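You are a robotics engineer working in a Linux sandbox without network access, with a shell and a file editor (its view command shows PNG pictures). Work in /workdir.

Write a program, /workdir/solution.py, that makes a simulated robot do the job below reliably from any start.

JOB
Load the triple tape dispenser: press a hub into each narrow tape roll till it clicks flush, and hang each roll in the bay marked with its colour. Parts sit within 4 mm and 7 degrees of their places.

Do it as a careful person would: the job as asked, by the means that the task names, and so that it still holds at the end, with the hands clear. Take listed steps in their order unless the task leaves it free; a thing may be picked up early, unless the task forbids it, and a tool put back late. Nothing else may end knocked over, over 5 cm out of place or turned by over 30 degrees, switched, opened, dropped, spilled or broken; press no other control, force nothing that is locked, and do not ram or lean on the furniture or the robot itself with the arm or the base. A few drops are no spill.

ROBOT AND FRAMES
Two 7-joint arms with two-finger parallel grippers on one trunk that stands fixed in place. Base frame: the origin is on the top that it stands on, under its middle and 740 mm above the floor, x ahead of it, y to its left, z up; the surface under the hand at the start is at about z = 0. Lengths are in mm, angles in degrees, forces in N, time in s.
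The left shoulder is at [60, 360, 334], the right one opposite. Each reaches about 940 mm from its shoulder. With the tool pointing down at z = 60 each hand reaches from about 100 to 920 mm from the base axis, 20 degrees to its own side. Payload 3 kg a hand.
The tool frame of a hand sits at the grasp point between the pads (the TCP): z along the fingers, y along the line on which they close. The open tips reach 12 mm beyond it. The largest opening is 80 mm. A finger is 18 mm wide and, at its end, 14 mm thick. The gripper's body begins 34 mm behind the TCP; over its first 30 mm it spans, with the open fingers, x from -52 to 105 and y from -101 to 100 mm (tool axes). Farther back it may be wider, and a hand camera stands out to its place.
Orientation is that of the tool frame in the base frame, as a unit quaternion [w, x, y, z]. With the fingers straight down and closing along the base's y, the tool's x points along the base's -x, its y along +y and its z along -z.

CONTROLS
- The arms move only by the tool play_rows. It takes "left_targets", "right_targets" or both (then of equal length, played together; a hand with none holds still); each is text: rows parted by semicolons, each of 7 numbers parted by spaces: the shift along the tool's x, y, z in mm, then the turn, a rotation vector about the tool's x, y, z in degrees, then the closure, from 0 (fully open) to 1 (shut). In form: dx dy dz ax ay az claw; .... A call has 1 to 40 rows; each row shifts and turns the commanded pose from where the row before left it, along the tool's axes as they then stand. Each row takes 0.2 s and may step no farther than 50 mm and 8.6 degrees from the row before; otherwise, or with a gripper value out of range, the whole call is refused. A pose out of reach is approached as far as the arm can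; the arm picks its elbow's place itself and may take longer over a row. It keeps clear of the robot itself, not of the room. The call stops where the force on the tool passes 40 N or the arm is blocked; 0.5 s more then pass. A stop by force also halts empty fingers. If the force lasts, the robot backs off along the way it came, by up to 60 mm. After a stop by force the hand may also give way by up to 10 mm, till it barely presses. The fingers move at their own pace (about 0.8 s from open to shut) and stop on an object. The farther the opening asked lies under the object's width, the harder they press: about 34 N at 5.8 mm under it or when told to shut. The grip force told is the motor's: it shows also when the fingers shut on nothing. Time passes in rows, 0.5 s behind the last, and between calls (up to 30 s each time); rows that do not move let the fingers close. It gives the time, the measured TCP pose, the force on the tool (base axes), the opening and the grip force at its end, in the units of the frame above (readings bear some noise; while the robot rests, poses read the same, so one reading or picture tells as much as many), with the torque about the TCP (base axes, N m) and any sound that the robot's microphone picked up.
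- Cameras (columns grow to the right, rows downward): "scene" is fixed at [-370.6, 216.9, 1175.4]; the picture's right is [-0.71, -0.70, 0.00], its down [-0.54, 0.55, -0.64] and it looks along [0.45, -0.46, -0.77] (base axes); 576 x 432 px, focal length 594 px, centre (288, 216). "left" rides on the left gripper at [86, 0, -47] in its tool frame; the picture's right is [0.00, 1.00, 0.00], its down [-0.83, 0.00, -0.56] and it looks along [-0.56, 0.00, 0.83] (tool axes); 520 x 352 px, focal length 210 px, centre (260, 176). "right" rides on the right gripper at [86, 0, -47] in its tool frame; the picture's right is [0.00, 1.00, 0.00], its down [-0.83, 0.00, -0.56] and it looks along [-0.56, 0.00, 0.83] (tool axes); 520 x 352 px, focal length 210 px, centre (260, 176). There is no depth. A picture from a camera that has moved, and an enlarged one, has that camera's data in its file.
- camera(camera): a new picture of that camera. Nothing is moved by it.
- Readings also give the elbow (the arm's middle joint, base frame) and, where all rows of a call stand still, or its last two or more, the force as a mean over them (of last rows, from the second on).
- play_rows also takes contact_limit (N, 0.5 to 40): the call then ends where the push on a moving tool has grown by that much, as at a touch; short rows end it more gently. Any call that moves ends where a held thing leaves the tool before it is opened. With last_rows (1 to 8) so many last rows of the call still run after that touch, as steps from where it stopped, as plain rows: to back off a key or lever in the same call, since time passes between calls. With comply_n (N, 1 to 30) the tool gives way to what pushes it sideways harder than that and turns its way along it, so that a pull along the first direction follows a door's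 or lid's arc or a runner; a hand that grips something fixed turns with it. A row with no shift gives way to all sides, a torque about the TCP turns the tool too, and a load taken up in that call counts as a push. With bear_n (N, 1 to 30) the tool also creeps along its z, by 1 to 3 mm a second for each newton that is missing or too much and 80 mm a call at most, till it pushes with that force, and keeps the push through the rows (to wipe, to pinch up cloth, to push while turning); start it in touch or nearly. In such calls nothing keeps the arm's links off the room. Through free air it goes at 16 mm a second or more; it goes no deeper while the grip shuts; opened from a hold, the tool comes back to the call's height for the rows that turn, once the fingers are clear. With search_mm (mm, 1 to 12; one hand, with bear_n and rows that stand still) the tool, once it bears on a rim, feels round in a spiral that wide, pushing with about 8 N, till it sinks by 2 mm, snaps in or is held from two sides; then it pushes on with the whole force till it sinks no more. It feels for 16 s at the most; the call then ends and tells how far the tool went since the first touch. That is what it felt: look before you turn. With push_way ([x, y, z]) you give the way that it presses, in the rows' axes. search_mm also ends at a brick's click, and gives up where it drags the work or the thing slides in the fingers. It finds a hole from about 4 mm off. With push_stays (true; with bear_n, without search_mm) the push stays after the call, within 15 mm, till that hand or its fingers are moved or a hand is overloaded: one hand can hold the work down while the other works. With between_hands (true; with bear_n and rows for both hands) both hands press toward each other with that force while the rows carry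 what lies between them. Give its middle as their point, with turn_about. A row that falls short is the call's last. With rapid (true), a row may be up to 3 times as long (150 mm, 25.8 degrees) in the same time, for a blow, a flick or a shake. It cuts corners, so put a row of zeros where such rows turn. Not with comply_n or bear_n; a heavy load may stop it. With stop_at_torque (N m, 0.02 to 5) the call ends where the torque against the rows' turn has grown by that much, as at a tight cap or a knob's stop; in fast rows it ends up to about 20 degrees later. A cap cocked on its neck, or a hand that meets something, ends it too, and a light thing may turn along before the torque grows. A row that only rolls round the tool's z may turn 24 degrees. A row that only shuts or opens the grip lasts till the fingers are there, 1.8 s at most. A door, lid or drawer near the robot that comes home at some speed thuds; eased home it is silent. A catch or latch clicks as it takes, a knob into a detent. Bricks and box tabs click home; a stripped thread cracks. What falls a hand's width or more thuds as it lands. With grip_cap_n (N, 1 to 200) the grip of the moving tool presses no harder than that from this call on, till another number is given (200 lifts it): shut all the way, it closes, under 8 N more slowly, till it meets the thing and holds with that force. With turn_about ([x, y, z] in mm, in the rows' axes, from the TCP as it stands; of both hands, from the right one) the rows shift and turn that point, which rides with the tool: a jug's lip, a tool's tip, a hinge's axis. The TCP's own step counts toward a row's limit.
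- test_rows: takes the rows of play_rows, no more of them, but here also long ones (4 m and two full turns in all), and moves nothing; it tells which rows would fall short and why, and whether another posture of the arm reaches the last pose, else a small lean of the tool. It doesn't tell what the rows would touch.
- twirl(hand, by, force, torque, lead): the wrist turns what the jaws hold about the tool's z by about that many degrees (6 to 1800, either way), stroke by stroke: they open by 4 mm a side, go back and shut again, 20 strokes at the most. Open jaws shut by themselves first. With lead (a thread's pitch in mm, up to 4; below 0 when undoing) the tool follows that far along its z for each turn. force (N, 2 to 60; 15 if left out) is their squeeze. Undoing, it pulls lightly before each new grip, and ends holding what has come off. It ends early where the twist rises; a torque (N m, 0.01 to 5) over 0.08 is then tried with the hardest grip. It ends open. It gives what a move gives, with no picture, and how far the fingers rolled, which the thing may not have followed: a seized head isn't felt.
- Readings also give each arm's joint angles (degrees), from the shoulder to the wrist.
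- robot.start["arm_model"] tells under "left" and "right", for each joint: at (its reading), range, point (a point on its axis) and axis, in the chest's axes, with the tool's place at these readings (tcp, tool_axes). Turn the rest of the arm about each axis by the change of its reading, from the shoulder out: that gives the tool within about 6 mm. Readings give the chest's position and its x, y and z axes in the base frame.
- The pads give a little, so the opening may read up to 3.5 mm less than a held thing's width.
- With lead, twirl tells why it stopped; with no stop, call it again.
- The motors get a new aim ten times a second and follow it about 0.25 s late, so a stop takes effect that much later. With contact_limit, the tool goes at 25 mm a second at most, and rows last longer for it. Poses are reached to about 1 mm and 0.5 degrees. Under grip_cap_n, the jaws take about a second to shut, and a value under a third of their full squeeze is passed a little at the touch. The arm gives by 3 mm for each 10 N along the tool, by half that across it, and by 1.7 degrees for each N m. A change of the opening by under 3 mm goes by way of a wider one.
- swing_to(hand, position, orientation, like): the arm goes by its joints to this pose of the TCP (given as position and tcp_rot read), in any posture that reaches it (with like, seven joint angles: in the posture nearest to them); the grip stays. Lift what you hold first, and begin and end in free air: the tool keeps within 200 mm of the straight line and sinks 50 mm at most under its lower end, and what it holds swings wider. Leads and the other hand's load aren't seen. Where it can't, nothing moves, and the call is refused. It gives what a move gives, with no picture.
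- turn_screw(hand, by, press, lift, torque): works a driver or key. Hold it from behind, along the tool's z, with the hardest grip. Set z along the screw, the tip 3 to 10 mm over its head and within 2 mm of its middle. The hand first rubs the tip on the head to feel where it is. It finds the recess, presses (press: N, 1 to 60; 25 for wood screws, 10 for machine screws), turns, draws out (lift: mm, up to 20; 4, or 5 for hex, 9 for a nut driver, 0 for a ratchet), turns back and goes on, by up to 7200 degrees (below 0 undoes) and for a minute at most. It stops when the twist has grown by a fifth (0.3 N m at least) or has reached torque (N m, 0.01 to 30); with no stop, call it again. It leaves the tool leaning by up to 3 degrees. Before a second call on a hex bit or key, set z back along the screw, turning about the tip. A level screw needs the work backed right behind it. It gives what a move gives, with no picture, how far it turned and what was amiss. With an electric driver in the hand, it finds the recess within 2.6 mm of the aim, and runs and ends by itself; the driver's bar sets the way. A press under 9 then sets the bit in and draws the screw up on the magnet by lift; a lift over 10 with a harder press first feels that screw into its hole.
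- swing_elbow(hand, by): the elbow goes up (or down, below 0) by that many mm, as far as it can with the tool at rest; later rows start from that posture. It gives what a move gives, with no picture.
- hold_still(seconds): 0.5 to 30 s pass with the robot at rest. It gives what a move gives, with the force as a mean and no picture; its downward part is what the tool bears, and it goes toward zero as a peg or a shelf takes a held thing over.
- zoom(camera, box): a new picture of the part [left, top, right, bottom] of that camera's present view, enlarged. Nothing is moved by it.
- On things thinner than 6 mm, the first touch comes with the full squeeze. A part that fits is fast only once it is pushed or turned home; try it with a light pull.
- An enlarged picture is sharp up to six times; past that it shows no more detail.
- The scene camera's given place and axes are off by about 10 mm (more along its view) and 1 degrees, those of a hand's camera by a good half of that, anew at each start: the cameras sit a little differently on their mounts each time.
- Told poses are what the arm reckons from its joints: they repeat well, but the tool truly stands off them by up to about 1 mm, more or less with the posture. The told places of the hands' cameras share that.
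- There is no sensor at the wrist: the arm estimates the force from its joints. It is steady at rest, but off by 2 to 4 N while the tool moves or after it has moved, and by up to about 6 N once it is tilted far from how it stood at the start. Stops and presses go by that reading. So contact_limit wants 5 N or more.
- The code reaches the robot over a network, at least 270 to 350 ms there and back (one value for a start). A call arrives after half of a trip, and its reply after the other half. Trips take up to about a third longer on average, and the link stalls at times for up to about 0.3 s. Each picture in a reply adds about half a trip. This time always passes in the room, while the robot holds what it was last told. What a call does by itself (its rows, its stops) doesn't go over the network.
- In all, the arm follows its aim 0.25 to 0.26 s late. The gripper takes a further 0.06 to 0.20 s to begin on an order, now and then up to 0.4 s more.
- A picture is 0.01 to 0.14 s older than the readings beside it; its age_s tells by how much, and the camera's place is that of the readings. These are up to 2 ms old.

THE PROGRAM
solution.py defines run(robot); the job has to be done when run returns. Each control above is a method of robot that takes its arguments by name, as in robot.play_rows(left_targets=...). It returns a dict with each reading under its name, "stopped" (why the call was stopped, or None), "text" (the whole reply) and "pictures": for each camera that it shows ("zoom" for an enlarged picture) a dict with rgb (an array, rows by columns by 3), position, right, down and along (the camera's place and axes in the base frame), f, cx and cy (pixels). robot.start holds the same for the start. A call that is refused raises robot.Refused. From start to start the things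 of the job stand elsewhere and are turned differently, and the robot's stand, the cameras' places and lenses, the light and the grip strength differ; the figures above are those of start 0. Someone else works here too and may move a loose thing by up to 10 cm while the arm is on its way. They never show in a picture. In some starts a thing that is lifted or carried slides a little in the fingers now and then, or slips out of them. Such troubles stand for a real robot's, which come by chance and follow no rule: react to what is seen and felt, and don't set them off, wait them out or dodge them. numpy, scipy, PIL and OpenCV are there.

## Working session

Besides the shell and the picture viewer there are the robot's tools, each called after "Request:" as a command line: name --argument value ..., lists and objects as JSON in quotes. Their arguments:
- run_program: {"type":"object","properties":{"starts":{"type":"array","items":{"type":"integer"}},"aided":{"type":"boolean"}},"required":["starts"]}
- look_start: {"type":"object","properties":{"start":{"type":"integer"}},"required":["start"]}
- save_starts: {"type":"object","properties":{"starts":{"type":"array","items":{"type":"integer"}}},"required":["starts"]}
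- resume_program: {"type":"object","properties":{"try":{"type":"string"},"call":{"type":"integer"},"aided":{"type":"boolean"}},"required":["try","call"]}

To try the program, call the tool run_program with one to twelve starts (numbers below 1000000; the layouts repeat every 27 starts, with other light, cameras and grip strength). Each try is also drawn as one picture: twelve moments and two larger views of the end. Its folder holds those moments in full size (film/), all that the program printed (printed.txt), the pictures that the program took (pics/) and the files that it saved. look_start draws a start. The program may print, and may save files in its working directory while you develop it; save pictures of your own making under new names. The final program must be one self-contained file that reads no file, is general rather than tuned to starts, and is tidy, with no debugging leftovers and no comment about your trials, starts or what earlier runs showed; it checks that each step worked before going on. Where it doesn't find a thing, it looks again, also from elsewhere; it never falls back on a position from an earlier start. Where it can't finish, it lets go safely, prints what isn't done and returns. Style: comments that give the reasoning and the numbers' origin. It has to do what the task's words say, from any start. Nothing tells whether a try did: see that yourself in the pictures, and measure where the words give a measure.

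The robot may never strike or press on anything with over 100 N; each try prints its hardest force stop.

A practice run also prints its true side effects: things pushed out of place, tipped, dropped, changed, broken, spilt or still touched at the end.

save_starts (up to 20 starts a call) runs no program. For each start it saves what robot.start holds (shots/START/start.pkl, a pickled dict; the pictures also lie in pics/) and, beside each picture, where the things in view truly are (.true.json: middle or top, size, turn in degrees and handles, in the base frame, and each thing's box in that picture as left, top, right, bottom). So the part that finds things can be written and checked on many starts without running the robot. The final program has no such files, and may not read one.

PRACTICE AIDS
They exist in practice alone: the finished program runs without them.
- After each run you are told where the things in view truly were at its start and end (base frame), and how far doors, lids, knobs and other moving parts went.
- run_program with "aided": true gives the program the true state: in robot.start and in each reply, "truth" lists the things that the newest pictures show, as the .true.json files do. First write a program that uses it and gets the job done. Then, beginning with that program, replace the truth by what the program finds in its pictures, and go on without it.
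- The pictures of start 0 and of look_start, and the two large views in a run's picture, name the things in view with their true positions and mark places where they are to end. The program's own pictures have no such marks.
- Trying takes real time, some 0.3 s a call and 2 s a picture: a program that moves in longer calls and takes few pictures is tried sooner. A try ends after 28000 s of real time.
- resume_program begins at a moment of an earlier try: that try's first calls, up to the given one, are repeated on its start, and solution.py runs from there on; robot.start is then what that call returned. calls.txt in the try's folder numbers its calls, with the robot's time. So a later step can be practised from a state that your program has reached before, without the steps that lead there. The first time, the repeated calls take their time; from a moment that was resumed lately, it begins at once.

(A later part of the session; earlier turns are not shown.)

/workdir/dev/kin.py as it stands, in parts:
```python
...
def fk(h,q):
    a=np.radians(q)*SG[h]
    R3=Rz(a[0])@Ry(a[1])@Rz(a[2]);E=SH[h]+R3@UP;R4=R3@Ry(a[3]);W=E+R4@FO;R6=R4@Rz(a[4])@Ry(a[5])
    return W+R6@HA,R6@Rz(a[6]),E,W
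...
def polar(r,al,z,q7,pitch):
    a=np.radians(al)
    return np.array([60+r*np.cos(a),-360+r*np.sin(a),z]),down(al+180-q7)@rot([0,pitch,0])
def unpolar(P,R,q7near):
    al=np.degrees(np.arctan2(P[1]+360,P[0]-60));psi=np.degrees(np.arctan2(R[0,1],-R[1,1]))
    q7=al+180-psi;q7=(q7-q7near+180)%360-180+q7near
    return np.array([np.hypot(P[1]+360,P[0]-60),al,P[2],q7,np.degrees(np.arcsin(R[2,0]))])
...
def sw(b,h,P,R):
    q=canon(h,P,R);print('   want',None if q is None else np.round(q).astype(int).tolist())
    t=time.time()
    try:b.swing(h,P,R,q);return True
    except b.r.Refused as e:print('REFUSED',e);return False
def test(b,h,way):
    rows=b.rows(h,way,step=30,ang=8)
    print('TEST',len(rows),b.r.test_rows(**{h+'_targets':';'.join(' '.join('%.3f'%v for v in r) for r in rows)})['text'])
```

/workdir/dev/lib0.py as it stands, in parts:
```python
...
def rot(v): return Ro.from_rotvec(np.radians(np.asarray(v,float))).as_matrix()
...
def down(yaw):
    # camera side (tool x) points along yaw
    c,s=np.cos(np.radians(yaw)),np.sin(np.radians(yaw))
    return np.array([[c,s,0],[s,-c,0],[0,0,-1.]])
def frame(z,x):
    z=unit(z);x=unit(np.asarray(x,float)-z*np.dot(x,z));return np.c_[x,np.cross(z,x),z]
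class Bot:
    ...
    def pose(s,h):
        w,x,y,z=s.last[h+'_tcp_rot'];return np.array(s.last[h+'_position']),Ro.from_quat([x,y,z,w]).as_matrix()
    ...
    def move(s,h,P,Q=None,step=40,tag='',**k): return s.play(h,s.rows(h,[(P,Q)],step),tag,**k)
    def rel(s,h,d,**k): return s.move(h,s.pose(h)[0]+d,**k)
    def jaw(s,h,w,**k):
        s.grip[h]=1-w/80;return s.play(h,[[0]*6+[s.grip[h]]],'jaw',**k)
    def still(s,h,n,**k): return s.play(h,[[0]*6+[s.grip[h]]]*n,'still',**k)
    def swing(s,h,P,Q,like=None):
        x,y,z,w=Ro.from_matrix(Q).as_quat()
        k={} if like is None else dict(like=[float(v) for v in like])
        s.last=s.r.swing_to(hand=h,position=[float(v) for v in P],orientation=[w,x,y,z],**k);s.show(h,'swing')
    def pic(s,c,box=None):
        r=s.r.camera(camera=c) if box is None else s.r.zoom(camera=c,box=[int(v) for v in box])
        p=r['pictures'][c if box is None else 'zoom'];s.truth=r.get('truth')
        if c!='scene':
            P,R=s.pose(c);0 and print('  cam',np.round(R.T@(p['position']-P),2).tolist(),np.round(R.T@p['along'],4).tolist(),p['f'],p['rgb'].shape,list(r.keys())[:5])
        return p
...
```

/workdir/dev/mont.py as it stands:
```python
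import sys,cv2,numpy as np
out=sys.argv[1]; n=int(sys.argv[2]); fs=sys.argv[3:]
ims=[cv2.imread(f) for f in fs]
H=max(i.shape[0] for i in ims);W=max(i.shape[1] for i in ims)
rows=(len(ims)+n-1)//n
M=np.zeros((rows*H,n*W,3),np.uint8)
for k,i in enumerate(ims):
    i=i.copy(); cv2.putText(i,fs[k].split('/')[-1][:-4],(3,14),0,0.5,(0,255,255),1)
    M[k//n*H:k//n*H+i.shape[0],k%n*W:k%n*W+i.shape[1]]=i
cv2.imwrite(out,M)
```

```bash
cd /workdir; cat runs/008_start5/printed.txt
```

```text
   want [-45, -40, 0, 143, 0, 78, 0]
swing l 2.4 [299.9, 600.2, 420.1] F [-0.5, -0.5, 1.0] op 80.0 0.1 q [-44, -40, 0, 142, 0, 78, 0] 
[151, 250, 41] -50 0
   want [80, 26, 1, 113, -1, 41, -48]
REFUSED it found no way there; nothing moved
[151, 250, 41] -50 -15
   want [79, 22, -1, 122, 26, 28, -73]
swing r 6.4 [167.2, 229.8, 137.1] F [1.6, -0.2, 1.3] op 80.0 0.1 q [79, 22, 0, 122, 25, 28, -73] 
TEST 4 right hand would fall short: row 4 (row 4: the arm would meet the robot's body; short by 3.0 mm and 0.0 degrees; no clear posture reaches the last pose from here; it does with the tool turned by [2.0, 15.0, 3.0] degrees about the base axes)
[151, 250, 41] -20 0
   want [80, 26, 1, 113, -1, 41, -78]
REFUSED it found no way there; nothing moved
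[151, 250, 41] -20 -15
   want [76, 26, 1, 114, 23, 41, -101]
REFUSED it found no way there; nothing moved
[151, 250, 41] -80 0
   want [80, 26, 1, 113, -1, 41, -18]
REFUSED it found no way there; nothing moved
[151, 250, 41] -80 -15
   want [81, 20, 0, 128, 16, 18, -33]
swing r 10.3 [155.3, 224.4, 137.4] F [1.2, 0.3, 0.6] op 80.0 0.0 q [80, 20, 2, 128, 14, 18, -32] 
TEST 4 right hand would fall short: row 4 (row 4: the arm would meet the robot's body; short by 16.0 mm and 0.0 degrees; no clear posture reaches the last pose from here; it does with the tool turned by [-2.0, 14.0, 4.0] degrees about the base axes)
[201, 313, 41] -20 0
   want [78, 37, 0, 94, 0, 49, -82]
REFUSED it found no way there; nothing moved
[201, 313, 41] -20 -15
   want [73, 37, 1, 95, 20, 49, -100]
REFUSED it found no way there; nothing moved
[201, 313, 41] -50 0
   want [78, 37, 0, 94, 0, 49, -52]
REFUSED it found no way there; nothing moved
[201, 313, 41] -50 -15
   want [75, 32, 0, 106, 22, 36, -72]
REFUSED it found no way there; nothing moved
[201, 313, 41] 10 0
   want [78, 37, 0, 94, 0, 49, -112]
REFUSED it found no way there; nothing moved
[201, 313, 41] 10 -15
   want [73, 43, 0, 83, 15, 62, -125]
REFUSED it found no way there; nothing moved
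jaw r 14.8 [155.5, 224.4, 137.4] F [1.5, 1.0, 0.5] op 27.6 0.1 q [80, 20, 2, 128, 14, 18, -32] 
   want [74, 30, 0, 101, -2, 63, -5]
REFUSED it found no way there; nothing moved
 r 16.7 [230.8, 218.9, 70.2] F [0.5, 0.9, 1.3] op 27.6 0.1 q [68, 31, 6, 124, 17, 13, -44] 
 r 18.1 [231.5, 224.5, 59.7] F [-0.3, 0.7, 0.9] op 27.6 0.0 q [71, 33, 3, 121, 15, 14, -41] ['stops so far: 1, the hardest at 40 N', 'stopped in row 1 (right hand): the force on the tool passed its limit at 40 N (the readings are from after the']
jaw r 19.7 [230.8, 224.8, 59.7] F [0.3, 1.4, 0.4] op 0.0 26.2 q [71, 33, 4, 122, 16, 14, -42] ['stops so far: 1, the hardest at 40 N']
 r 21.4 [230.4, 218.2, 179.6] F [-0.3, 2.2, 0.9] op 0.0 25.3 q [71, 17, 2, 125, 12, 26, -37] ['stops so far: 1, the hardest at 40 N']
   want [45, -18, 1, 161, 0, 52, 0]
swing r 23.7 [278.2, -139.4, 180.5] F [1.4, 1.3, -0.6] op 0.0 25.9 q [44, -18, 1, 161, 1, 52, 0] ['stops so far: 1, the hardest at 40 N']
 r 25.4 [274.3, -148.9, 75.4] F [-1.1, 1.3, 1.2] op 0.0 26.1 q [43, 2, 2, 164, 0, 30, 0] ['stops so far: 1, the hardest at 40 N']
d=7 r 27.9 [275.0, -148.9, 37.9] F [1.3, 1.1, 1.3] op 0.0 25.6 q [43, 10, 2, 162, -2, 23, 1] ['stops so far: 1, the hardest at 40 N']
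    T [([355.0, 28.0, 46.0], -95.0, 0)]
still r 30.6 [272.7, -151.2, 25.8] F [-2.0, 1.1, 21.0] op 0.0 25.1 q [43, 13, 1, 162, -2, 19, 2] ['stops so far: 1, the hardest at 40 N']
    T [([355.0, 28.0, 46.0], -95.0, 0)]
 r 32.8 [278.3, -140.3, 173.8] F [-0.2, 0.0, -2.1] op 0.0 25.8 q [42, -17, 3, 161, 1, 50, 0] ['stops so far: 1, the hardest at 40 N']
    T [([355.0, 28.0, 46.0], -95.0, 0), ([268.0, -149.0, 24.0], -178.0, 0)]
```

```bash
cd /workdir; cat dev/lib0.py dev/kin.py > solution.py; cat >> solution.py <<'E'
import re
def probe(b,P,q7,pit):
    h='right';al=np.degrees(np.arctan2(P[1]+360,P[0]-60));R=down(al+180-q7)@rot([0,pit,0])
    H=np.array(P)-110*R[:,2]
    c0=unpolar(*b.pose(h),b.last['right_joint angles'][6]);c=unpolar(H,R,q7)
    c1=c.copy();c1[0]=c0[0];c1[2]=c0[2];c1[1]=c0[1]
    rows=b.rows(h,[polar(*(c0+(c1-c0)*t)) for t in (.33,.66,1)],step=200,ang=30)
    rows=b.rows(h,[polar(*(c0+(c1-c0)*t)) for t in (.33,.66,1)]+[(H,R),(np.array(P)+[0,0,35],R),(P,R)],step=40,ang=20)
    t=b.r.test_rows(right_targets=';'.join(' '.join('%.3f'%v for v in r) for r in rows))['text']
    if t.startswith('every'):return '   ok  '
    k='O' if 'other arm' in t else 'B' if 'body' in t else 'J' if 'joint' in t else '?'
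    if k=='?':print(t)
    m=re.search(r'\(row (\d+):.*short by ([\d.]+)',t)
    return ' %s%d/%-3.0f'%(k,min(9,len(rows)-int(m[1])),float(m[2]))
def table(b,P,pits,q7s=range(-180,91,30)):
    print(P,'r=%.0f'%np.hypot(P[0]-60,P[1]+360),list(q7s))
    for pit in pits: print('%4d'%pit,''.join(probe(b,P,q,pit) for q in q7s))
def run(robot):
    b=Bot(robot);h='right';l='left';b.jaw(h,30)
    sw(b,l,[350,300,600],down(180))
    q=[35,-45,0,100,0,60,0];P,R,_,_=fk(l,q);b.swing(l,P,R,q)
    sw(b,h,*polar(520,65,200,0,0))
    for P in ([151,250,41],[201,313,41],[251,328,41]):table(b,P,(-15,0,15,30))
    b.pic('scene')
    sw(b,h,*polar(340,55,200,0,0))
    for P in ([71,-174,41],[96,-170,41],[129,-137,41],[144,-208,33]):table(b,P,(0,10,20,30,40),range(-60,61,20))
    sw(b,h,*polar(340,0,200,0,0))
    for r in (170,190,210,230,250,280):table(b,[60+r,-360,35],(10,20,30,40),range(-60,61,20))
E
```

```text
(no output)
```

Request:
run_program --starts '[5]' --aided true

```text
start 5: the program ran to its end; ended at 191 s after 435 calls; force stops 0; side effects: none; picture: runs/009_start5/film.png
truly, at the start (base frame, mm): triple tape dispenser middle [355.0, 28.0, 46.0], turned -96.0 degrees; narrow red tape roll middle [426.0, -323.0, 24.0], turned 5.0 degrees; narrow green tape roll middle [250.0, -377.0, 20.0], turned 43.0 degrees; narrow yellow tape roll middle [268.0, -149.0, 24.0], turned -178.0 degrees; tape hub middle [257.0, 323.0, 24.0], turned 76.0 degrees; tape hub middle [335.0, 248.0, 24.0], turned 76.0 degrees; tape hub middle [231.0, 219.0, 24.0], turned 76.0 degrees; tape loading leaflet middle [598.0, -29.0, 133.0], turned -88.0 degrees; hub board middle [289.0, 259.0, 6.0], turned -104.0 degrees; steel roller middle [300.0, 413.0,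 23.0], turned 90.0 degrees; steel roller middle [300.0, 475.0, 23.0], turned 90.0 degrees; tape roll board middle [318.0, -227.0, 6.0], turned -98.0 degrees; roller board middle [300.0, 475.0, 7.0], turned -90.0 degrees
truly, at the end (base frame, mm): triple tape dispenser middle [355.0, 28.0, 46.0], turned -96.0 degrees; narrow red tape roll middle [426.0, -323.0, 24.0], turned 5.0 degrees; narrow green tape roll middle [250.0, -377.0, 20.0], turned 43.0 degrees; narrow yellow tape roll middle [268.0, -149.0, 24.0], turned -178.0 degrees; tape hub middle [257.0, 323.0, 24.0], turned 76.0 degrees; tape hub middle [335.0, 248.0, 24.0], turned 76.0 degrees; tape hub middle [231.0, 219.0, 24.0], turned 76.0 degrees; tape roll board middle [318.0, -227.0, 6.0], turned -98.0 degrees; tape loading leaflet middle [598.0, -29.0, 133.0], turned -88.0 degrees
ok     ok     ok  
  40  B5/30  B4/19  B4/23    ok     ok     ok     ok  
[129, -137, 41] r=233 [-60, -40, -20, 0, 20, 40, 60]
   0  J3/33  J3/33  J3/33  J3/33  J3/33  J3/33  J3/33 
  10    ok     ok     ok     ok     ok     ok     ok  
  20    ok     ok     ok     ok     ok     ok     ok  
  30    ok     ok     ok     ok     ok     ok     ok  
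  40  B4/24  B4/10    ok     ok     ok     ok     ok  
[144, -208, 33] r=174 [-60, -40, -20, 0, 20, 40, 60]
   0  J5/14  J5/14  J5/14  J5/14  J5/14  J5/18  J5/14 
  10  J4/21  J4/8   J3/31  J3/27  J3/29  J4/5   J4/18 
  20  J3/12  J2/11  J1/22  J1/8   J1/18  J2/7   J3/4  
  30    ok     ok     ok     ok     ok     ok     ok  
  40    ok     ok     ok     ok     ok     ok     ok  
   want [0, -24, 0, 165, 0, 38, 0]
swing r 121.7 [400.3, -360.0, 199.4] F [1.7, 2.2, 0.0] op 29.4 0.1 q [0, -24, 0, 165, 0, 38, 0] 
[230, -360, 35] r=170 [-60, -40, -20, 0, 20, 40, 60]
  10  B4/36  B4/23  B4/16  B4/13  B4/20  B4/21  B4/31 
  20  B3/29  B3/7   B2/27  B2/13  B2/12  B2/22  J3/8  
  30  J1/14    ok     ok     ok     ok     ok   J1/9  
  40    ok     ok     ok     ok     ok     ok     ok  
[250, -360, 35] r=190 [-60, -40, -20, 0, 20, 40, 60]
  10  B4/13  B3/38  B3/36  B3/25  B3/27  B3/34  B4/6  
  20  B3/9   B2/6     ok     ok     ok   B1/10  J2/17 
  30  B0/22    ok     ok     ok     ok     ok     ok  
  40    ok     ok     ok     ok     ok     ok     ok  
[270, -360, 35] r=210 [-60, -40, -20, 0, 20, 40, 60]
  10  B3/32  B3/19  B3/10  B3/9   B3/5   B3/12  B3/24 
  20  B1/7     ok     ok     ok     ok     ok     ok  
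  30    ok     ok     ok     ok     ok     ok     ok  
  40    ok     ok     ok     ok     ok     ok     ok  
[290, -360, 35] r=230 [-60, -40, -20, 0, 20, 40, 60]
  10  B3/12    ok     ok     ok     ok     ok   B2/34 
  20    ok     ok     ok     ok     ok     ok     ok  
  30    ok     ok     ok     ok     ok     ok     ok  
  40    ok     ok     ok     ok     ok     ok     ok  
[310, -360, 35] r=250 [-60, -40, -20, 0, 20, 40, 60]
  10    ok     ok     ok     ok     ok     ok     ok  
  20    ok     ok     ok     ok     ok     ok     ok  
  30    ok     ok     ok     ok     ok     ok     ok  
  40    ok     ok     ok     ok     ok     ok     ok  
[340, -360, 35] r=280 [-60, -40, -20, 0, 20, 40, 60]
  10    ok     ok     ok     ok     ok     ok     ok  
  20    ok     ok     ok     ok     ok     ok     ok  
  30    ok     ok     ok     ok     ok     ok     ok  
  40    ok     ok     ok     ok     ok     ok     ok
```

```bash
cd /workdir; head -48 runs/009_start5/printed.txt | cut -c1-200
```

```text
jaw r 1.6 [552.6, -90.0, 344.9] F [0.7, 0.4, 0.6] op 29.4 0.1 q [23, 2, 6, 114, 0, 64, 29] 
   want [12, -40, 0, 115, 0, 105, 12]
swing l 3.7 [350.0, 299.5, 600.1] F [-1.3, -0.5, 1.3] op 80.0 0.0 q [12, -40, 0, 115, 0, 105, 12] 
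swing l 6.0 [328.2, 172.6, 895.4] F [-2.8, 1.4, -0.8] op 80.0 0.0 q [34, -45, 0, 100, 1, 60, -1] 
   want [65, 6, 0, 132, 0, 42, 0]
swing r 8.3 [279.2, 111.0, 200.1] F [1.9, 1.3, 1.4] op 29.4 0.1 q [63, 6, 2, 132, -1, 42, 1] 
[151, 250, 41] r=617 [-180, -150, -120, -90, -60, -30, 0, 30, 60, 90]
 -15  O3/36  O3/30  B2/12  B1/12  B1/10  B1/11  B1/35  O2/35  O3/36  O4/9  
   0  B2/4   O3/23  O3/20  B2/5   B1/30  B1/30  B2/4   O3/23  O3/20  B2/4  
  15  B1/35  O2/36  O3/36  O4/9   O4/17  O4/22  O4/9   O3/30  B2/12  B1/12 
  30  B1/3   B3/7   O5/8   O7/25  O7/33  O7/12  O5/30  O4/27  B2/28  B0/20 
[201, 313, 41] r=688 [-180, -150, -120, -90, -60, -30, 0, 30, 60, 90]
 -15  O4/10  O3/4     ok     ok     ok   B1/41  O2/37  O3/35  O3/36  O4/32 
   0  O3/28  O3/28  O3/9   B1/30  B1/30  B2/5   O3/26  O3/28  B1/27  O3/26 
  15  O2/40  O3/35  O4/4   O4/9   O4/24  O4/12  O4/19  B2/10  B1/4   O1/24 
right hand would fall short: row 10, 11, 12, 13, 14 (row 10: the arm is stretched; short by 36.0 mm and 2.0 degrees; no clear posture reaches the last pose from here; it does with the tool turned by [
  30  B3/12  O4/33  O5/36  O7/29  O7/38  O6/40  O5/29  ?4/36  B0/20  B0/20 
[251, 328, 41] r=714 [-180, -150, -120, -90, -60, -30, 0, 30, 60, 90]
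 -15  B1/36    ok     ok     ok     ok     ok   B2/11  B2/11  B2/19  O4/15 
   0  B2/4     ok     ok     ok     ok   B1/35  B2/4     ok   B1/22  B1/27 
  15  B2/11  B2/11  O3/3   O3/35  O3/24  O3/12  B1/36    ok     ok     ok  
right hand would fall short: row 8, 9, 10, 11, 12, 13, 14 (row 8: the arm is stretched; short by 6.0 mm and 0.0 degrees; no clear posture reaches the last pose from here; it does with the tool turned 
right hand would fall short: row 9, 10, 11, 12, 13, 14 (row 9: the arm is stretched; short by 25.0 mm and 1.0 degrees; no clear posture reaches the last pose from here; it does with the tool turned by
  30  B3/3   O4/14  O5/21  O7/15  O7/28  O6/35  ?6/6   ?5/25    ok     ok  
   want [55, -24, 0, 165, 0, 38, 0]
swing r 61.2 [254.9, -81.7, 199.7] F [0.2, 2.7, 0.2] op 29.4 0.0 q [54, -24, 1, 165, 1, 38, 0] 
[71, -174, 41] r=186 [-60, -40, -20, 0, 20, 40, 60]
   0  J5/33  J5/33  J5/33  J5/33  J5/32  J5/33  J5/33 
  10  J4/38  J4/13  J3/31  J3/23  J3/24  J3/34  J4/11 
  20  J2/32  J1/21    ok     ok     ok   J1/15  J2/20 
  30  B5/16  B4/29    ok     ok     ok     ok     ok  
  40  B6/26  B5/20  B4/37  B4/11    ok     ok     ok  
[96, -170, 41] r=193 [-60, -40, -20, 0, 20, 40, 60]
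   0  J5/8   J5/8   J5/8   J5/8   J5/8   J5/8   J5/8  
  10  J4/14  J3/29  J3/13  J3/7   J3/11  J3/20  J3/35 
  20  J2/16    ok     ok     ok     ok     ok   J2/8  
  30  B4/24    ok     ok     ok     ok     ok     ok  
  40  B5/30  B4/19  B4/23    ok     ok     ok     ok  
[129, -137, 41] r=233 [-60, -40, -20, 0, 20, 40, 60]
   0  J3/33  J3/33  J3/33  J3/33  J3/33  J3/33  J3/33 
  10    ok     ok     ok     ok     ok     ok     ok  
  20    ok     ok     ok     ok     ok     ok     ok  
  30    ok     ok     ok     ok     ok     ok     ok  
  40  B4/24  B4/10    ok     ok     ok     ok     ok  
[144, -208, 33] r=174 [-60, -40, -20, 0, 20, 40, 60]
   0  J5/14  J5/14  J5/14  J5/14  J5/14  J5/18  J5/14 
  10  J4/21  J4/8   J3/31  J3/27  J3/29  J4/5   J4/18 
  20  J3/12  J2/11  J1/22  J1/8   J1/18  J2/7   J3/4  
```

```bash
cd /workdir; cat dev/lib0.py dev/kin.py > solution.py; cat >> solution.py <<'E'
import re
def probe(b,C,az,off,pit,z=41):
    h='right';u=np.array([np.cos(np.radians(az)),np.sin(np.radians(az)),0]);C=np.array([*C,z])
    R=down(az+off)@rot([0,pit,0]);H=C+260*u
    c0=unpolar(*b.pose(h),b.last['right_joint angles'][6]);c=unpolar(H,R,-45)
    c1=c.copy();c1[:3]=c0[:3]
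    rows=b.rows(h,[polar(*(c0+(c1-c0)*t)) for t in (.33,.66,1)]+[(H,R)],step=100,ang=30);n=len(rows)
    rows+=[[*(R.T@(-8*u)),0,0,0,b.grip[h]]]*24
    t=b.r.test_rows(right_targets=';'.join(' '.join('%.3f'%v for v in r) for r in rows))['text']
    if t.startswith('every'):return '   ok  '
    k='O' if 'other arm' in t else 'B' if 'body' in t else 'J' if 'joint' in t else '?'
    m=re.search(r'\(row (\d+):.*short by ([\d.]+)',t)
    return ' %s%-5.0f'%(k,260-8*(int(m[1])-n)+float(m[2]))
def T(b):
    b.pic('right');print('    T',[(t['centre'],t['yaw'],t['tilt']) for t in b.truth if 'yellow' in t['name'] or (t['name']=='tape hub' and t['centre'][1]<200) or 'disp' in t['name']])
def run(robot):
    b=Bot(robot);h='right';l='left';b.jaw(h,28)
    sw(b,l,[350,300,600],down(180))
    q=[35,-45,0,100,0,60,0];P,R,_,_=fk(l,q);b.swing(l,P,R,q)
    sw(b,h,*polar(520,60,200,0,0))
    combos=[(0,-30),(0,-22),(0,-15),(0,0),(30,-22),(-30,-22),(90,0),(180,0),(180,30),(150,30),(210,30),(180,40),(150,40),(210,40)]
    print(combos)
    for C,az in (((60,360),-18),((60,360),-50),((60,360),-75),((0,0),0),((0,0),-20)):
        print(C,az,''.join(probe(b,C,az,o,p) for o,p in combos))
    sw(b,h,[335,248,150],down(-60)@rot([0,15,0]))
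    b.move(h,[335,248,70]);b.move(h,[335,248,42]);b.jaw(h,0)
    b.move(h,[335,248,180])
    sw(b,h,[278,-139,180],down(-135)@rot([0,15,0]))
    for d in (7,5.5,4.5,3.5,2.5,1.5,0):
        b.move(h,[268+d,-149,76]);r=b.move(h,[268+d,-149,38],contact_limit=8,tag='d=%g'%d);T(b)
        if r[h+'_position'][2]<50:break
    b.still(h,6,bear_n=20);T(b)
    b.move(h,[278,-139,180]);T(b)
E
```

```text
(no output)
```

Request:
run_program --starts '[5]' --aided true

```text
start 5: the program ran to its end; ended at 72 s after 99 calls; force stops 0; side effects: reel hub is still touched; picture: runs/010_start5/film.png
truly, at the start (base frame, mm): triple tape dispenser middle [355.0, 28.0, 46.0], turned -96.0 degrees; narrow red tape roll middle [426.0, -323.0, 24.0], turned 5.0 degrees; narrow green tape roll middle [250.0, -377.0, 20.0], turned 43.0 degrees; narrow yellow tape roll middle [268.0, -149.0, 24.0], turned -178.0 degrees; tape hub middle [257.0, 323.0, 24.0], turned 76.0 degrees; tape hub middle [335.0, 248.0, 24.0], turned 76.0 degrees; tape hub middle [231.0, 219.0, 24.0], turned 76.0 degrees; tape loading leaflet middle [598.0, -29.0, 133.0], turned -88.0 degrees; hub board middle [289.0, 259.0, 6.0], turned -104.0 degrees; steel roller middle [300.0, 413.0, 23.0], turned 90.0 degrees; steel roller middle [300.0, 475.0, 23.0], turned 90.0 degrees; tape roll board middle [318.0, -227.0, 6.0], turned -98.0 degrees; roller board middle [300.0, 475.0, 7.0], turned -90.0 degrees
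truly, at the end (base frame, mm): triple tape dispenser middle [355.0, 28.0, 46.0], turned -96.0 degrees; narrow red tape roll middle [426.0, -323.0, 24.0], turned 5.0 degrees; narrow green tape roll middle [250.0, -377.0, 20.0], turned 43.0 degrees; narrow yellow tape roll middle [276.0, -141.0, 157.0], turned -179.0 degrees; tape hub middle [257.0, 323.0, 24.0], turned 76.0 degrees; tape hub middle [276.0, -141.0, 157.0], turned -1.0 degrees; tape hub middle [231.0, 219.0, 24.0], turned 76.0 degrees; tape roll board middle [318.0, -227.0, 6.0], turned -98.0 degrees; tape loading leaflet middle [598.0, -29.0, 133.0], turned -88.0 degrees; hub board middle [289.0, 259.0, 6.0], turned -104.0 degrees
7 q [44, -18, 1, 161, 1, 52, 0] 
 r 50.0 [275.1, -148.4, 76.7] F [1.2, 1.4, 0.2] op 9.0 32.7 q [43, 1, 2, 164, 0, 30, 0] 
d=7 r 51.8 [274.5, -148.3, 64.8] F [0.2, 0.8, 2.1] op 9.0 32.3 q [43, 4, 2, 163, -1, 28, 0] ['stopped in row 1 (right hand): the force on the tool changed by as much as was asked; the commanded pose now l']
    T [([355.0, 28.0, 46.0], -96.0, 0), ([268.0, -149.0, 24.0], -178.0, 0), ([275.0, -148.0, 48.0], 0.0, 1)]
 r 53.5 [273.6, -149.5, 75.9] F [1.9, -0.1, -1.4] op 9.0 33.3 q [43, 1, 2, 164, 0, 30, 0] 
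d=5.5 r 55.3 [273.1, -149.1, 64.5] F [1.1, 0.0, 2.3] op 9.0 32.7 q [43, 4, 2, 164, -1, 28, 0] ['stopped in row 1 (right hand): the force on the tool changed by as much as was asked; the commanded pose now l']
    T [([355.0, 28.0, 46.0], -96.0, 0), ([268.0, -149.0, 24.0], -178.0, 0), ([273.0, -149.0, 48.0], 0.0, 1)]
 r 57.1 [273.2, -149.2, 75.6] F [0.1, 0.1, -0.3] op 9.0 32.7 q [43, 1, 2, 164, 0, 30, 0] 
d=4.5 r 58.8 [273.0, -149.3, 64.2] F [1.2, -0.4, 1.7] op 9.0 32.3 q [42, 4, 2, 164, -1, 28, 0] ['stopped in row 1 (right hand): the force on the tool changed by as much as was asked; the commanded pose now l']
    T [([355.0, 28.0, 46.0], -96.0, 0), ([269.0, -149.0, 24.0], -178.0, 0), ([273.0, -149.0, 48.0], 0.0, 1)]
 r 60.5 [271.2, -148.9, 75.9] F [0.6, 0.7, -2.2] op 9.0 33.1 q [42, 1, 2, 164, 0, 30, 0] 
d=3.5 r 62.2 [271.7, -148.7, 64.2] F [1.2, 0.9, 0.9] op 9.0 32.7 q [42, 4, 2, 164, 0, 28, 0] ['stopped in row 1 (right hand): the force on the tool changed by as much as was asked; the commanded pose now l']
    T [([355.0, 28.0, 46.0], -96.0, 0), ([270.0, -148.0, 24.0], -179.0, 0), ([272.0, -149.0, 47.0], -1.0, 3)]
 r 63.9 [270.3, -148.9, 75.6] F [1.0, 1.7, -0.5] op 9.0 32.9 q [42, 1, 3, 164, 0, 30, 0] 
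d=2.5 r 66.7 [271.3, -148.6, 40.5] F [0.3, 1.1, 0.6] op 9.0 33.1 q [42, 9, 2, 163, -1, 23, 1] ['heard: snap', 'stopped in row 1 (right hand): the force on the tool changed by as much as was asked; the commanded pose now l']
    T [([355.0, 28.0, 46.0], -96.0, 0), ([271.0, -149.0, 24.0], -179.0, 0), ([271.0, -149.0, 24.0], -1.0, 0)]
still r 69.3 [270.9, -148.9, 40.5] F [0.4, 2.8, 19.1] op 9.0 33.1 q [42, 9, 3, 163, -1, 22, 1] 
    T [([355.0, 28.0, 46.0], -96.0, 0), ([271.0, -149.0, 24.0], -179.0, 0), ([271.0, -149.0, 24.0], -1.0, 0)]
 r 71.6 [276.4, -140.1, 173.4] F [1.5, 0.6, -1.3] op 9.0 33.0 q [42, -17, 4, 161, 2, 51, -1] 
    T [([355.0, 28.0, 46.0], -96.0, 0), ([276.0, -141.0, 157.0], -179.0, 0), ([276.0, -141.0, 157.0], -1.0, 0)]
```

```bash
cd /workdir; head -14 runs/010_start5/printed.txt | cut -c1-200; tail -3 runs/010_start5/calls.txt
```

```text
jaw r 1.6 [552.6, -90.0, 344.9] F [0.7, 0.4, 0.6] op 27.6 0.1 q [23, 2, 6, 114, 0, 64, 29] 
   want [12, -40, 0, 115, 0, 105, 12]
swing l 3.7 [349.5, 300.1, 600.2] F [-1.2, -0.4, 1.4] op 80.0 0.0 q [11, -40, 0, 115, 0, 105, 12] 
swing l 6.0 [327.7, 172.5, 895.0] F [-2.7, 1.2, -0.6] op 80.0 0.0 q [34, -45, 0, 100, 1, 60, 0] 
   want [60, 6, 0, 132, 0, 42, 0]
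swing r 8.2 [319.9, 90.4, 199.6] F [2.8, 0.7, 1.4] op 27.6 0.0 q [57, 6, 3, 132, 0, 42, 0] 
[(0, -30), (0, -22), (0, -15), (0, 0), (30, -22), (-30, -22), (90, 0), (180, 0), (180, 30), (150, 30), (210, 30), (180, 40), (150, 40), (210, 40)]
(60, 360) -18  B126   B135   B142   B156   B139   B138   B204   B213   B163   B158   B160   B145   B145   B146  
(60, 360) -50  B128   B136   B144   B157   B140   B140   B206   B214   B165   B161   B161   B146   B147   B147  
(60, 360) -75  O130   O148   B143   B157   B140   B140   B205   B214   B164   B161   B160   B146   B147   B146  
(0, 0) 0    ok     ok     ok   B86    B76    B76    B134   B130   B71    B78    B78      ok   B79    B79   
(0, 0) -20    ok     ok     ok   B86    B76    B77    B135   B132     ok   B78    B78      ok   B79    B79   
   want [70, 38, -1, 90, -12, 63, -45]
swing r 40.0 [334.4, 247.7, 149.7] F [0.8, 1.4, 0.0] op 27.6 0.1 q [68, 38, 1, 90, -13, 63, -44] 
97 69.7 s camera
98 71.6 s play_rows
99 71.9 s camera
```

```bash
cd /workdir; cat dev/lib0.py dev/kin.py > solution.py; cat >> solution.py <<'E'
def T(b,c='right'):
    b.pic(c);print('    T',[(t['centre'],t['yaw'],t['tilt']) for t in b.truth if 'yellow' in t['name'] or 'disp' in t['name']])
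def run(robot):
    b=Bot(robot);h='right';l='left';H=np.array([330,-120,250.])
    zl=np.array([0,-1,0.]);R1=frame(zl,[-1,0,0]);R2=frame(zl,[0,0,-1])
    b.jaw(l,50)
    sw(b,l,[350,250,550],down(180))
    sw(b,l,H-120*zl,R1)
    for p in (30,20,10,-15,15):
        sw(b,h,H+[0,0,17],down(-90)@rot([0,p,0]))
        test(b,l,[(H-30*zl,R1)])
    T(b,l);T(b)
    b.move(l,H-70*zl,R1);T(b,l)
    b.move(l,H-46*zl,R1,contact_limit=8);T(b)
    b.jaw(l,0);T(b,l);T(b,'scene')
    b.jaw(h,28);b.rel(h,[0,0,50]);T(b);b.move(h,H+[0,-60,130],down(-90));b.jaw(h,50)
    b.move(l,H-46*zl,R2);T(b,l)
    b.move(h,H+[0,0,110],down(-90));T(b)
    b.move(h,H+[0,0,46],down(-90),contact_limit=8);b.jaw(h,0);T(b);T(b,'scene')
    b.jaw(l,50);b.move(l,H-120*zl,R2);T(b,l);T(b)
    sw(b,l,[350,250,550],down(180))
    q=[35,-45,0,100,0,60,0];P,R,_,_=fk(l,q);b.swing(l,P,R,q)
E
```

```text
(no output)
```

Request:
resume_program --try "010_start5" --call 98 --aided true

```text
start 5: the program ran to its end; ended at 127 s after 41 calls; force stops 0; side effects: reel hub is still touched; reel yellow is still touched; picture: runs/011_start5/film.png
truly, at the start (base frame, mm): triple tape dispenser middle [355.0, 28.0, 46.0], turned -96.0 degrees; narrow red tape roll middle [426.0, -323.0, 24.0], turned 5.0 degrees; narrow green tape roll middle [250.0, -377.0, 20.0], turned 43.0 degrees; narrow yellow tape roll middle [268.0, -149.0, 24.0], turned -178.0 degrees; tape hub middle [257.0, 323.0, 24.0], turned 76.0 degrees; tape hub middle [335.0, 248.0, 24.0], turned 76.0 degrees; tape hub middle [231.0, 219.0, 24.0], turned 76.0 degrees; tape loading leaflet middle [598.0, -29.0, 133.0], turned -88.0 degrees; hub board middle [289.0, 259.0, 6.0], turned -104.0 degrees; steel roller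 middle [300.0, 413.0, 23.0], turned 90.0 degrees; steel roller middle [300.0, 475.0, 23.0], turned 90.0 degrees; tape roll board middle [318.0, -227.0, 6.0], turned -98.0 degrees; roller board middle [300.0, 475.0, 7.0], turned -90.0 degrees
truly, at the end (base frame, mm): triple tape dispenser middle [355.0, 28.0, 46.0], turned -96.0 degrees; narrow green tape roll middle [250.0, -377.0, 20.0], turned 43.0 degrees; narrow yellow tape roll middle [331.0, -120.0, 251.0], turned -90.0 degrees; tape hub middle [257.0, 323.0, 24.0], turned 76.0 degrees; tape hub middle [331.0, -120.0, 251.0], turned 90.0 degrees; tape hub middle [231.0, 219.0, 24.0], turned 76.0 degrees; tape roll board middle [318.0, -227.0, 6.0], turned -98.0 degrees; tape loading leaflet middle [598.0, -29.0, 133.0], turned -88.0 degrees
8.0, 46.0], -96.0, 0), ([330.0, -120.0, 251.0], -135.0, 0)]
    T [([355.0, 28.0, 46.0], -96.0, 0), ([330.0, -120.0, 251.0], -135.0, 0)]
 l 92.1 [329.9, -50.9, 250.0] F [-2.3, 1.2, -3.2] op 49.9 0.0 q [23, 0, 17, 156, 127, 75, -71] 
    T [([355.0, 28.0, 46.0], -96.0, 0), ([330.0, -120.0, 251.0], -135.0, 0)]
 l 94.5 [329.2, -73.6, 249.6] F [-1.7, 2.0, -3.3] op 49.9 0.1 q [25, 2, 19, 153, 130, 72, -71] 
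    T [([355.0, 28.0, 46.0], -96.0, 0), ([330.0, -120.0, 251.0], -135.0, 0)]
jaw l 96.7 [329.2, -73.6, 249.7] F [-1.3, 1.4, -2.4] op 23.9 33.4 q [25, 2, 19, 153, 130, 73, -71] 
    T [([355.0, 28.0, 46.0], -96.0, 0), ([330.0, -120.0, 250.0], -135.0, 1)]
    T [([355.0, 28.0, 46.0], -96.0, 0), ([330.0, -120.0, 250.0], -135.0, 1)]
jaw r 99.2 [330.3, -120.1, 267.0] F [0.0, 1.3, 0.3] op 27.9 0.0 q [44, -22, 2, 150, -11, 63, -38] 
 r 100.5 [330.1, -120.0, 317.1] F [0.6, 1.1, 0.9] op 27.9 0.1 q [44, -25, 2, 145, -10, 71, -40] 
    T [([355.0, 28.0, 46.0], -96.0, 0), ([330.0, -120.0, 250.0], -135.0, 0)]
 r 102.5 [329.2, -179.8, 380.1] F [2.1, 2.6, -0.5] op 27.9 0.1 q [43, -44, -7, 150, -5, 73, -51] 
jaw r 104.0 [329.3, -179.7, 379.9] F [1.9, 2.1, 0.0] op 49.9 0.0 q [43, -43, -7, 150, -5, 73, -51] 
 l 107.3 [330.8, -73.8, 249.9] F [-1.5, 0.9, -3.6] op 23.9 33.2 q [25, 2, 18, 153, 130, 72, -161] 
    T [([355.0, 28.0, 46.0], -96.0, 0), ([330.0, -120.0, 251.0], -90.0, 90)]
 r 109.2 [329.8, -119.5, 360.2] F [2.1, -0.5, 2.5] op 49.9 0.0 q [46, -35, -3, 148, -2, 67, -46] 
    T [([355.0, 28.0, 46.0], -96.0, 0), ([330.0, -120.0, 251.0], -90.0, 90)]
 r 113.3 [330.8, -119.8, 296.3] F [0.9, 1.2, 2.1] op 49.9 0.0 q [45, -31, -4, 155, -2, 56, -46] 
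jaw r 114.9 [330.5, -119.9, 296.0] F [0.8, 1.4, 1.9] op 23.9 33.2 q [45, -31, -4, 155, -2, 56, -46] 
    T [([355.0, 28.0, 46.0], -96.0, 0), ([330.0, -120.0, 251.0], -90.0, 90)]
    T [([355.0, 28.0, 46.0], -96.0, 0), ([330.0, -120.0, 251.0], -90.0, 90)]
jaw l 117.4 [331.1, -73.7, 250.2] F [-0.8, 0.7, -1.9] op 49.9 0.1 q [25, 2, 18, 153, 130, 72, -161] 
 l 118.7 [329.5, 0.0, 250.3] F [-2.2, 0.5, -2.7] op 49.9 0.0 q [20, -4, 13, 162, 121, 79, -160] 
    T [([355.0, 28.0, 46.0], -96.0, 0), ([331.0, -120.0, 251.0], -90.0, 90)]
    T [([355.0, 28.0, 46.0], -96.0, 0), ([331.0, -120.0, 251.0], -90.0, 90)]
   want [21, -42, 0, 124, 0, 97, 21]
swing l 125.3 [350.0, 249.9, 550.5] F [-2.2, 0.7, 1.3] op 49.9 0.0 q [20, -42, 0, 124, 0, 98, 21] 
swing l 127.2 [327.7, 171.7, 896.2] F [-2.4, -0.2, -1.7] op 49.9 0.1 q [34, -45, 0, 100, 1, 60, -1]
```

```bash
cd /workdir; d=$(ls -d runs/* | tail -1); head -32 $d/printed.txt | cut -c1-200; python3 dev/mont.py dev/a.png 4 $(ls $d/pics/*.png | grep -v 000_ | tail -13|head -12)
```

```text
jaw l 73.0 [327.8, 172.5, 895.5] F [-2.6, 0.7, 0.1] op 49.9 0.2 q [34, -45, 0, 100, 1, 60, -1] 
   want [21, -42, 0, 124, 0, 97, 21]
swing l 75.2 [350.0, 250.4, 549.7] F [-1.8, 0.5, 1.5] op 49.9 0.0 q [20, -42, 0, 124, 0, 97, 20] 
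   want [17, -4, 16, 161, 121, 79, -70]
swing l 79.2 [330.1, 0.7, 250.2] F [-2.2, 1.0, -1.1] op 49.9 0.0 q [19, -4, 13, 161, 121, 79, -70] 
   want [53, -13, -2, 142, -19, 76, -30]
swing r 81.1 [329.9, -119.7, 266.5] F [-0.4, 1.1, -0.6] op 9.0 32.5 q [52, -13, -1, 142, -19, 76, -30] 
TEST 4 every row is in reach
   want [47, -19, 1, 147, -14, 67, -35]
swing r 82.9 [330.0, -119.9, 267.0] F [0.0, 0.9, -2.2] op 9.0 33.3 q [47, -19, 1, 147, -14, 68, -35] 
TEST 4 every row is in reach
   want [44, -24, 1, 152, -8, 59, -41]
swing r 84.7 [329.5, -120.5, 266.6] F [1.0, 1.4, -0.4] op 9.0 33.1 q [44, -24, 1, 153, -8, 59, -41] 
TEST 4 every row is in reach
   want [39, -33, -1, 164, 17, 41, -64]
swing r 86.9 [329.6, -120.0, 266.9] F [1.0, 1.4, -1.6] op 9.0 33.4 q [39, -33, -1, 164, 17, 42, -64] 
TEST 4 every row is in reach
   want [45, -22, 2, 150, -11, 63, -38]
swing r 89.2 [330.4, -120.0, 267.1] F [-0.9, 1.6, -1.4] op 9.0 33.2 q [44, -21, 2, 150, -11, 63, -38] 
TEST 4 every row is in reach
    T [([355.0, 28.0, 46.0], -96.0, 0), ([330.0, -120.0, 251.0], -135.0, 0)]
    T [([355.0, 28.0, 46.0], -96.0, 0), ([330.0, -120.0, 251.0], -135.0, 0)]
 l 92.1 [329.9, -50.9, 250.0] F [-2.3, 1.2, -3.2] op 49.9 0.0 q [23, 0, 17, 156, 127, 75, -71] 
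    T [([355.0, 28.0, 46.0], -96.0, 0), ([330.0, -120.0, 251.0], -135.0, 0)]
 l 94.5 [329.2, -73.6, 249.6] F [-1.7, 2.0, -3.3] op 49.9 0.1 q [25, 2, 19, 153, 130, 72, -71] 
    T [([355.0, 28.0, 46.0], -96.0, 0), ([330.0, -120.0, 251.0], -135.0, 0)]
jaw l 96.7 [329.2, -73.6, 249.7] F [-1.3, 1.4, -2.4] op 23.9 33.4 q [25, 2, 19, 153, 130, 73, -71] 
    T [([355.0, 28.0, 46.0], -96.0, 0), ([330.0, -120.0, 250.0], -135.0, 1)]
    T [([355.0, 28.0, 46.0], -96.0, 0), ([330.0, -120.0, 250.0], -135.0, 1)]
jaw r 99.2 [330.3, -120.1, 267.0] F [0.0, 1.3, 0.3] op 27.9 0.0 q [44, -22, 2, 150, -11, 63, -38] 
 r 100.5 [330.1, -120.0, 317.1] F [0.6, 1.1, 0.9] op 27.9 0.1 q [44, -25, 2, 145, -10, 71, -40] 
    T [([355.0, 28.0, 46.0], -96.0, 0), ([330.0, -120.0, 250.0], -135.0, 0)]
```

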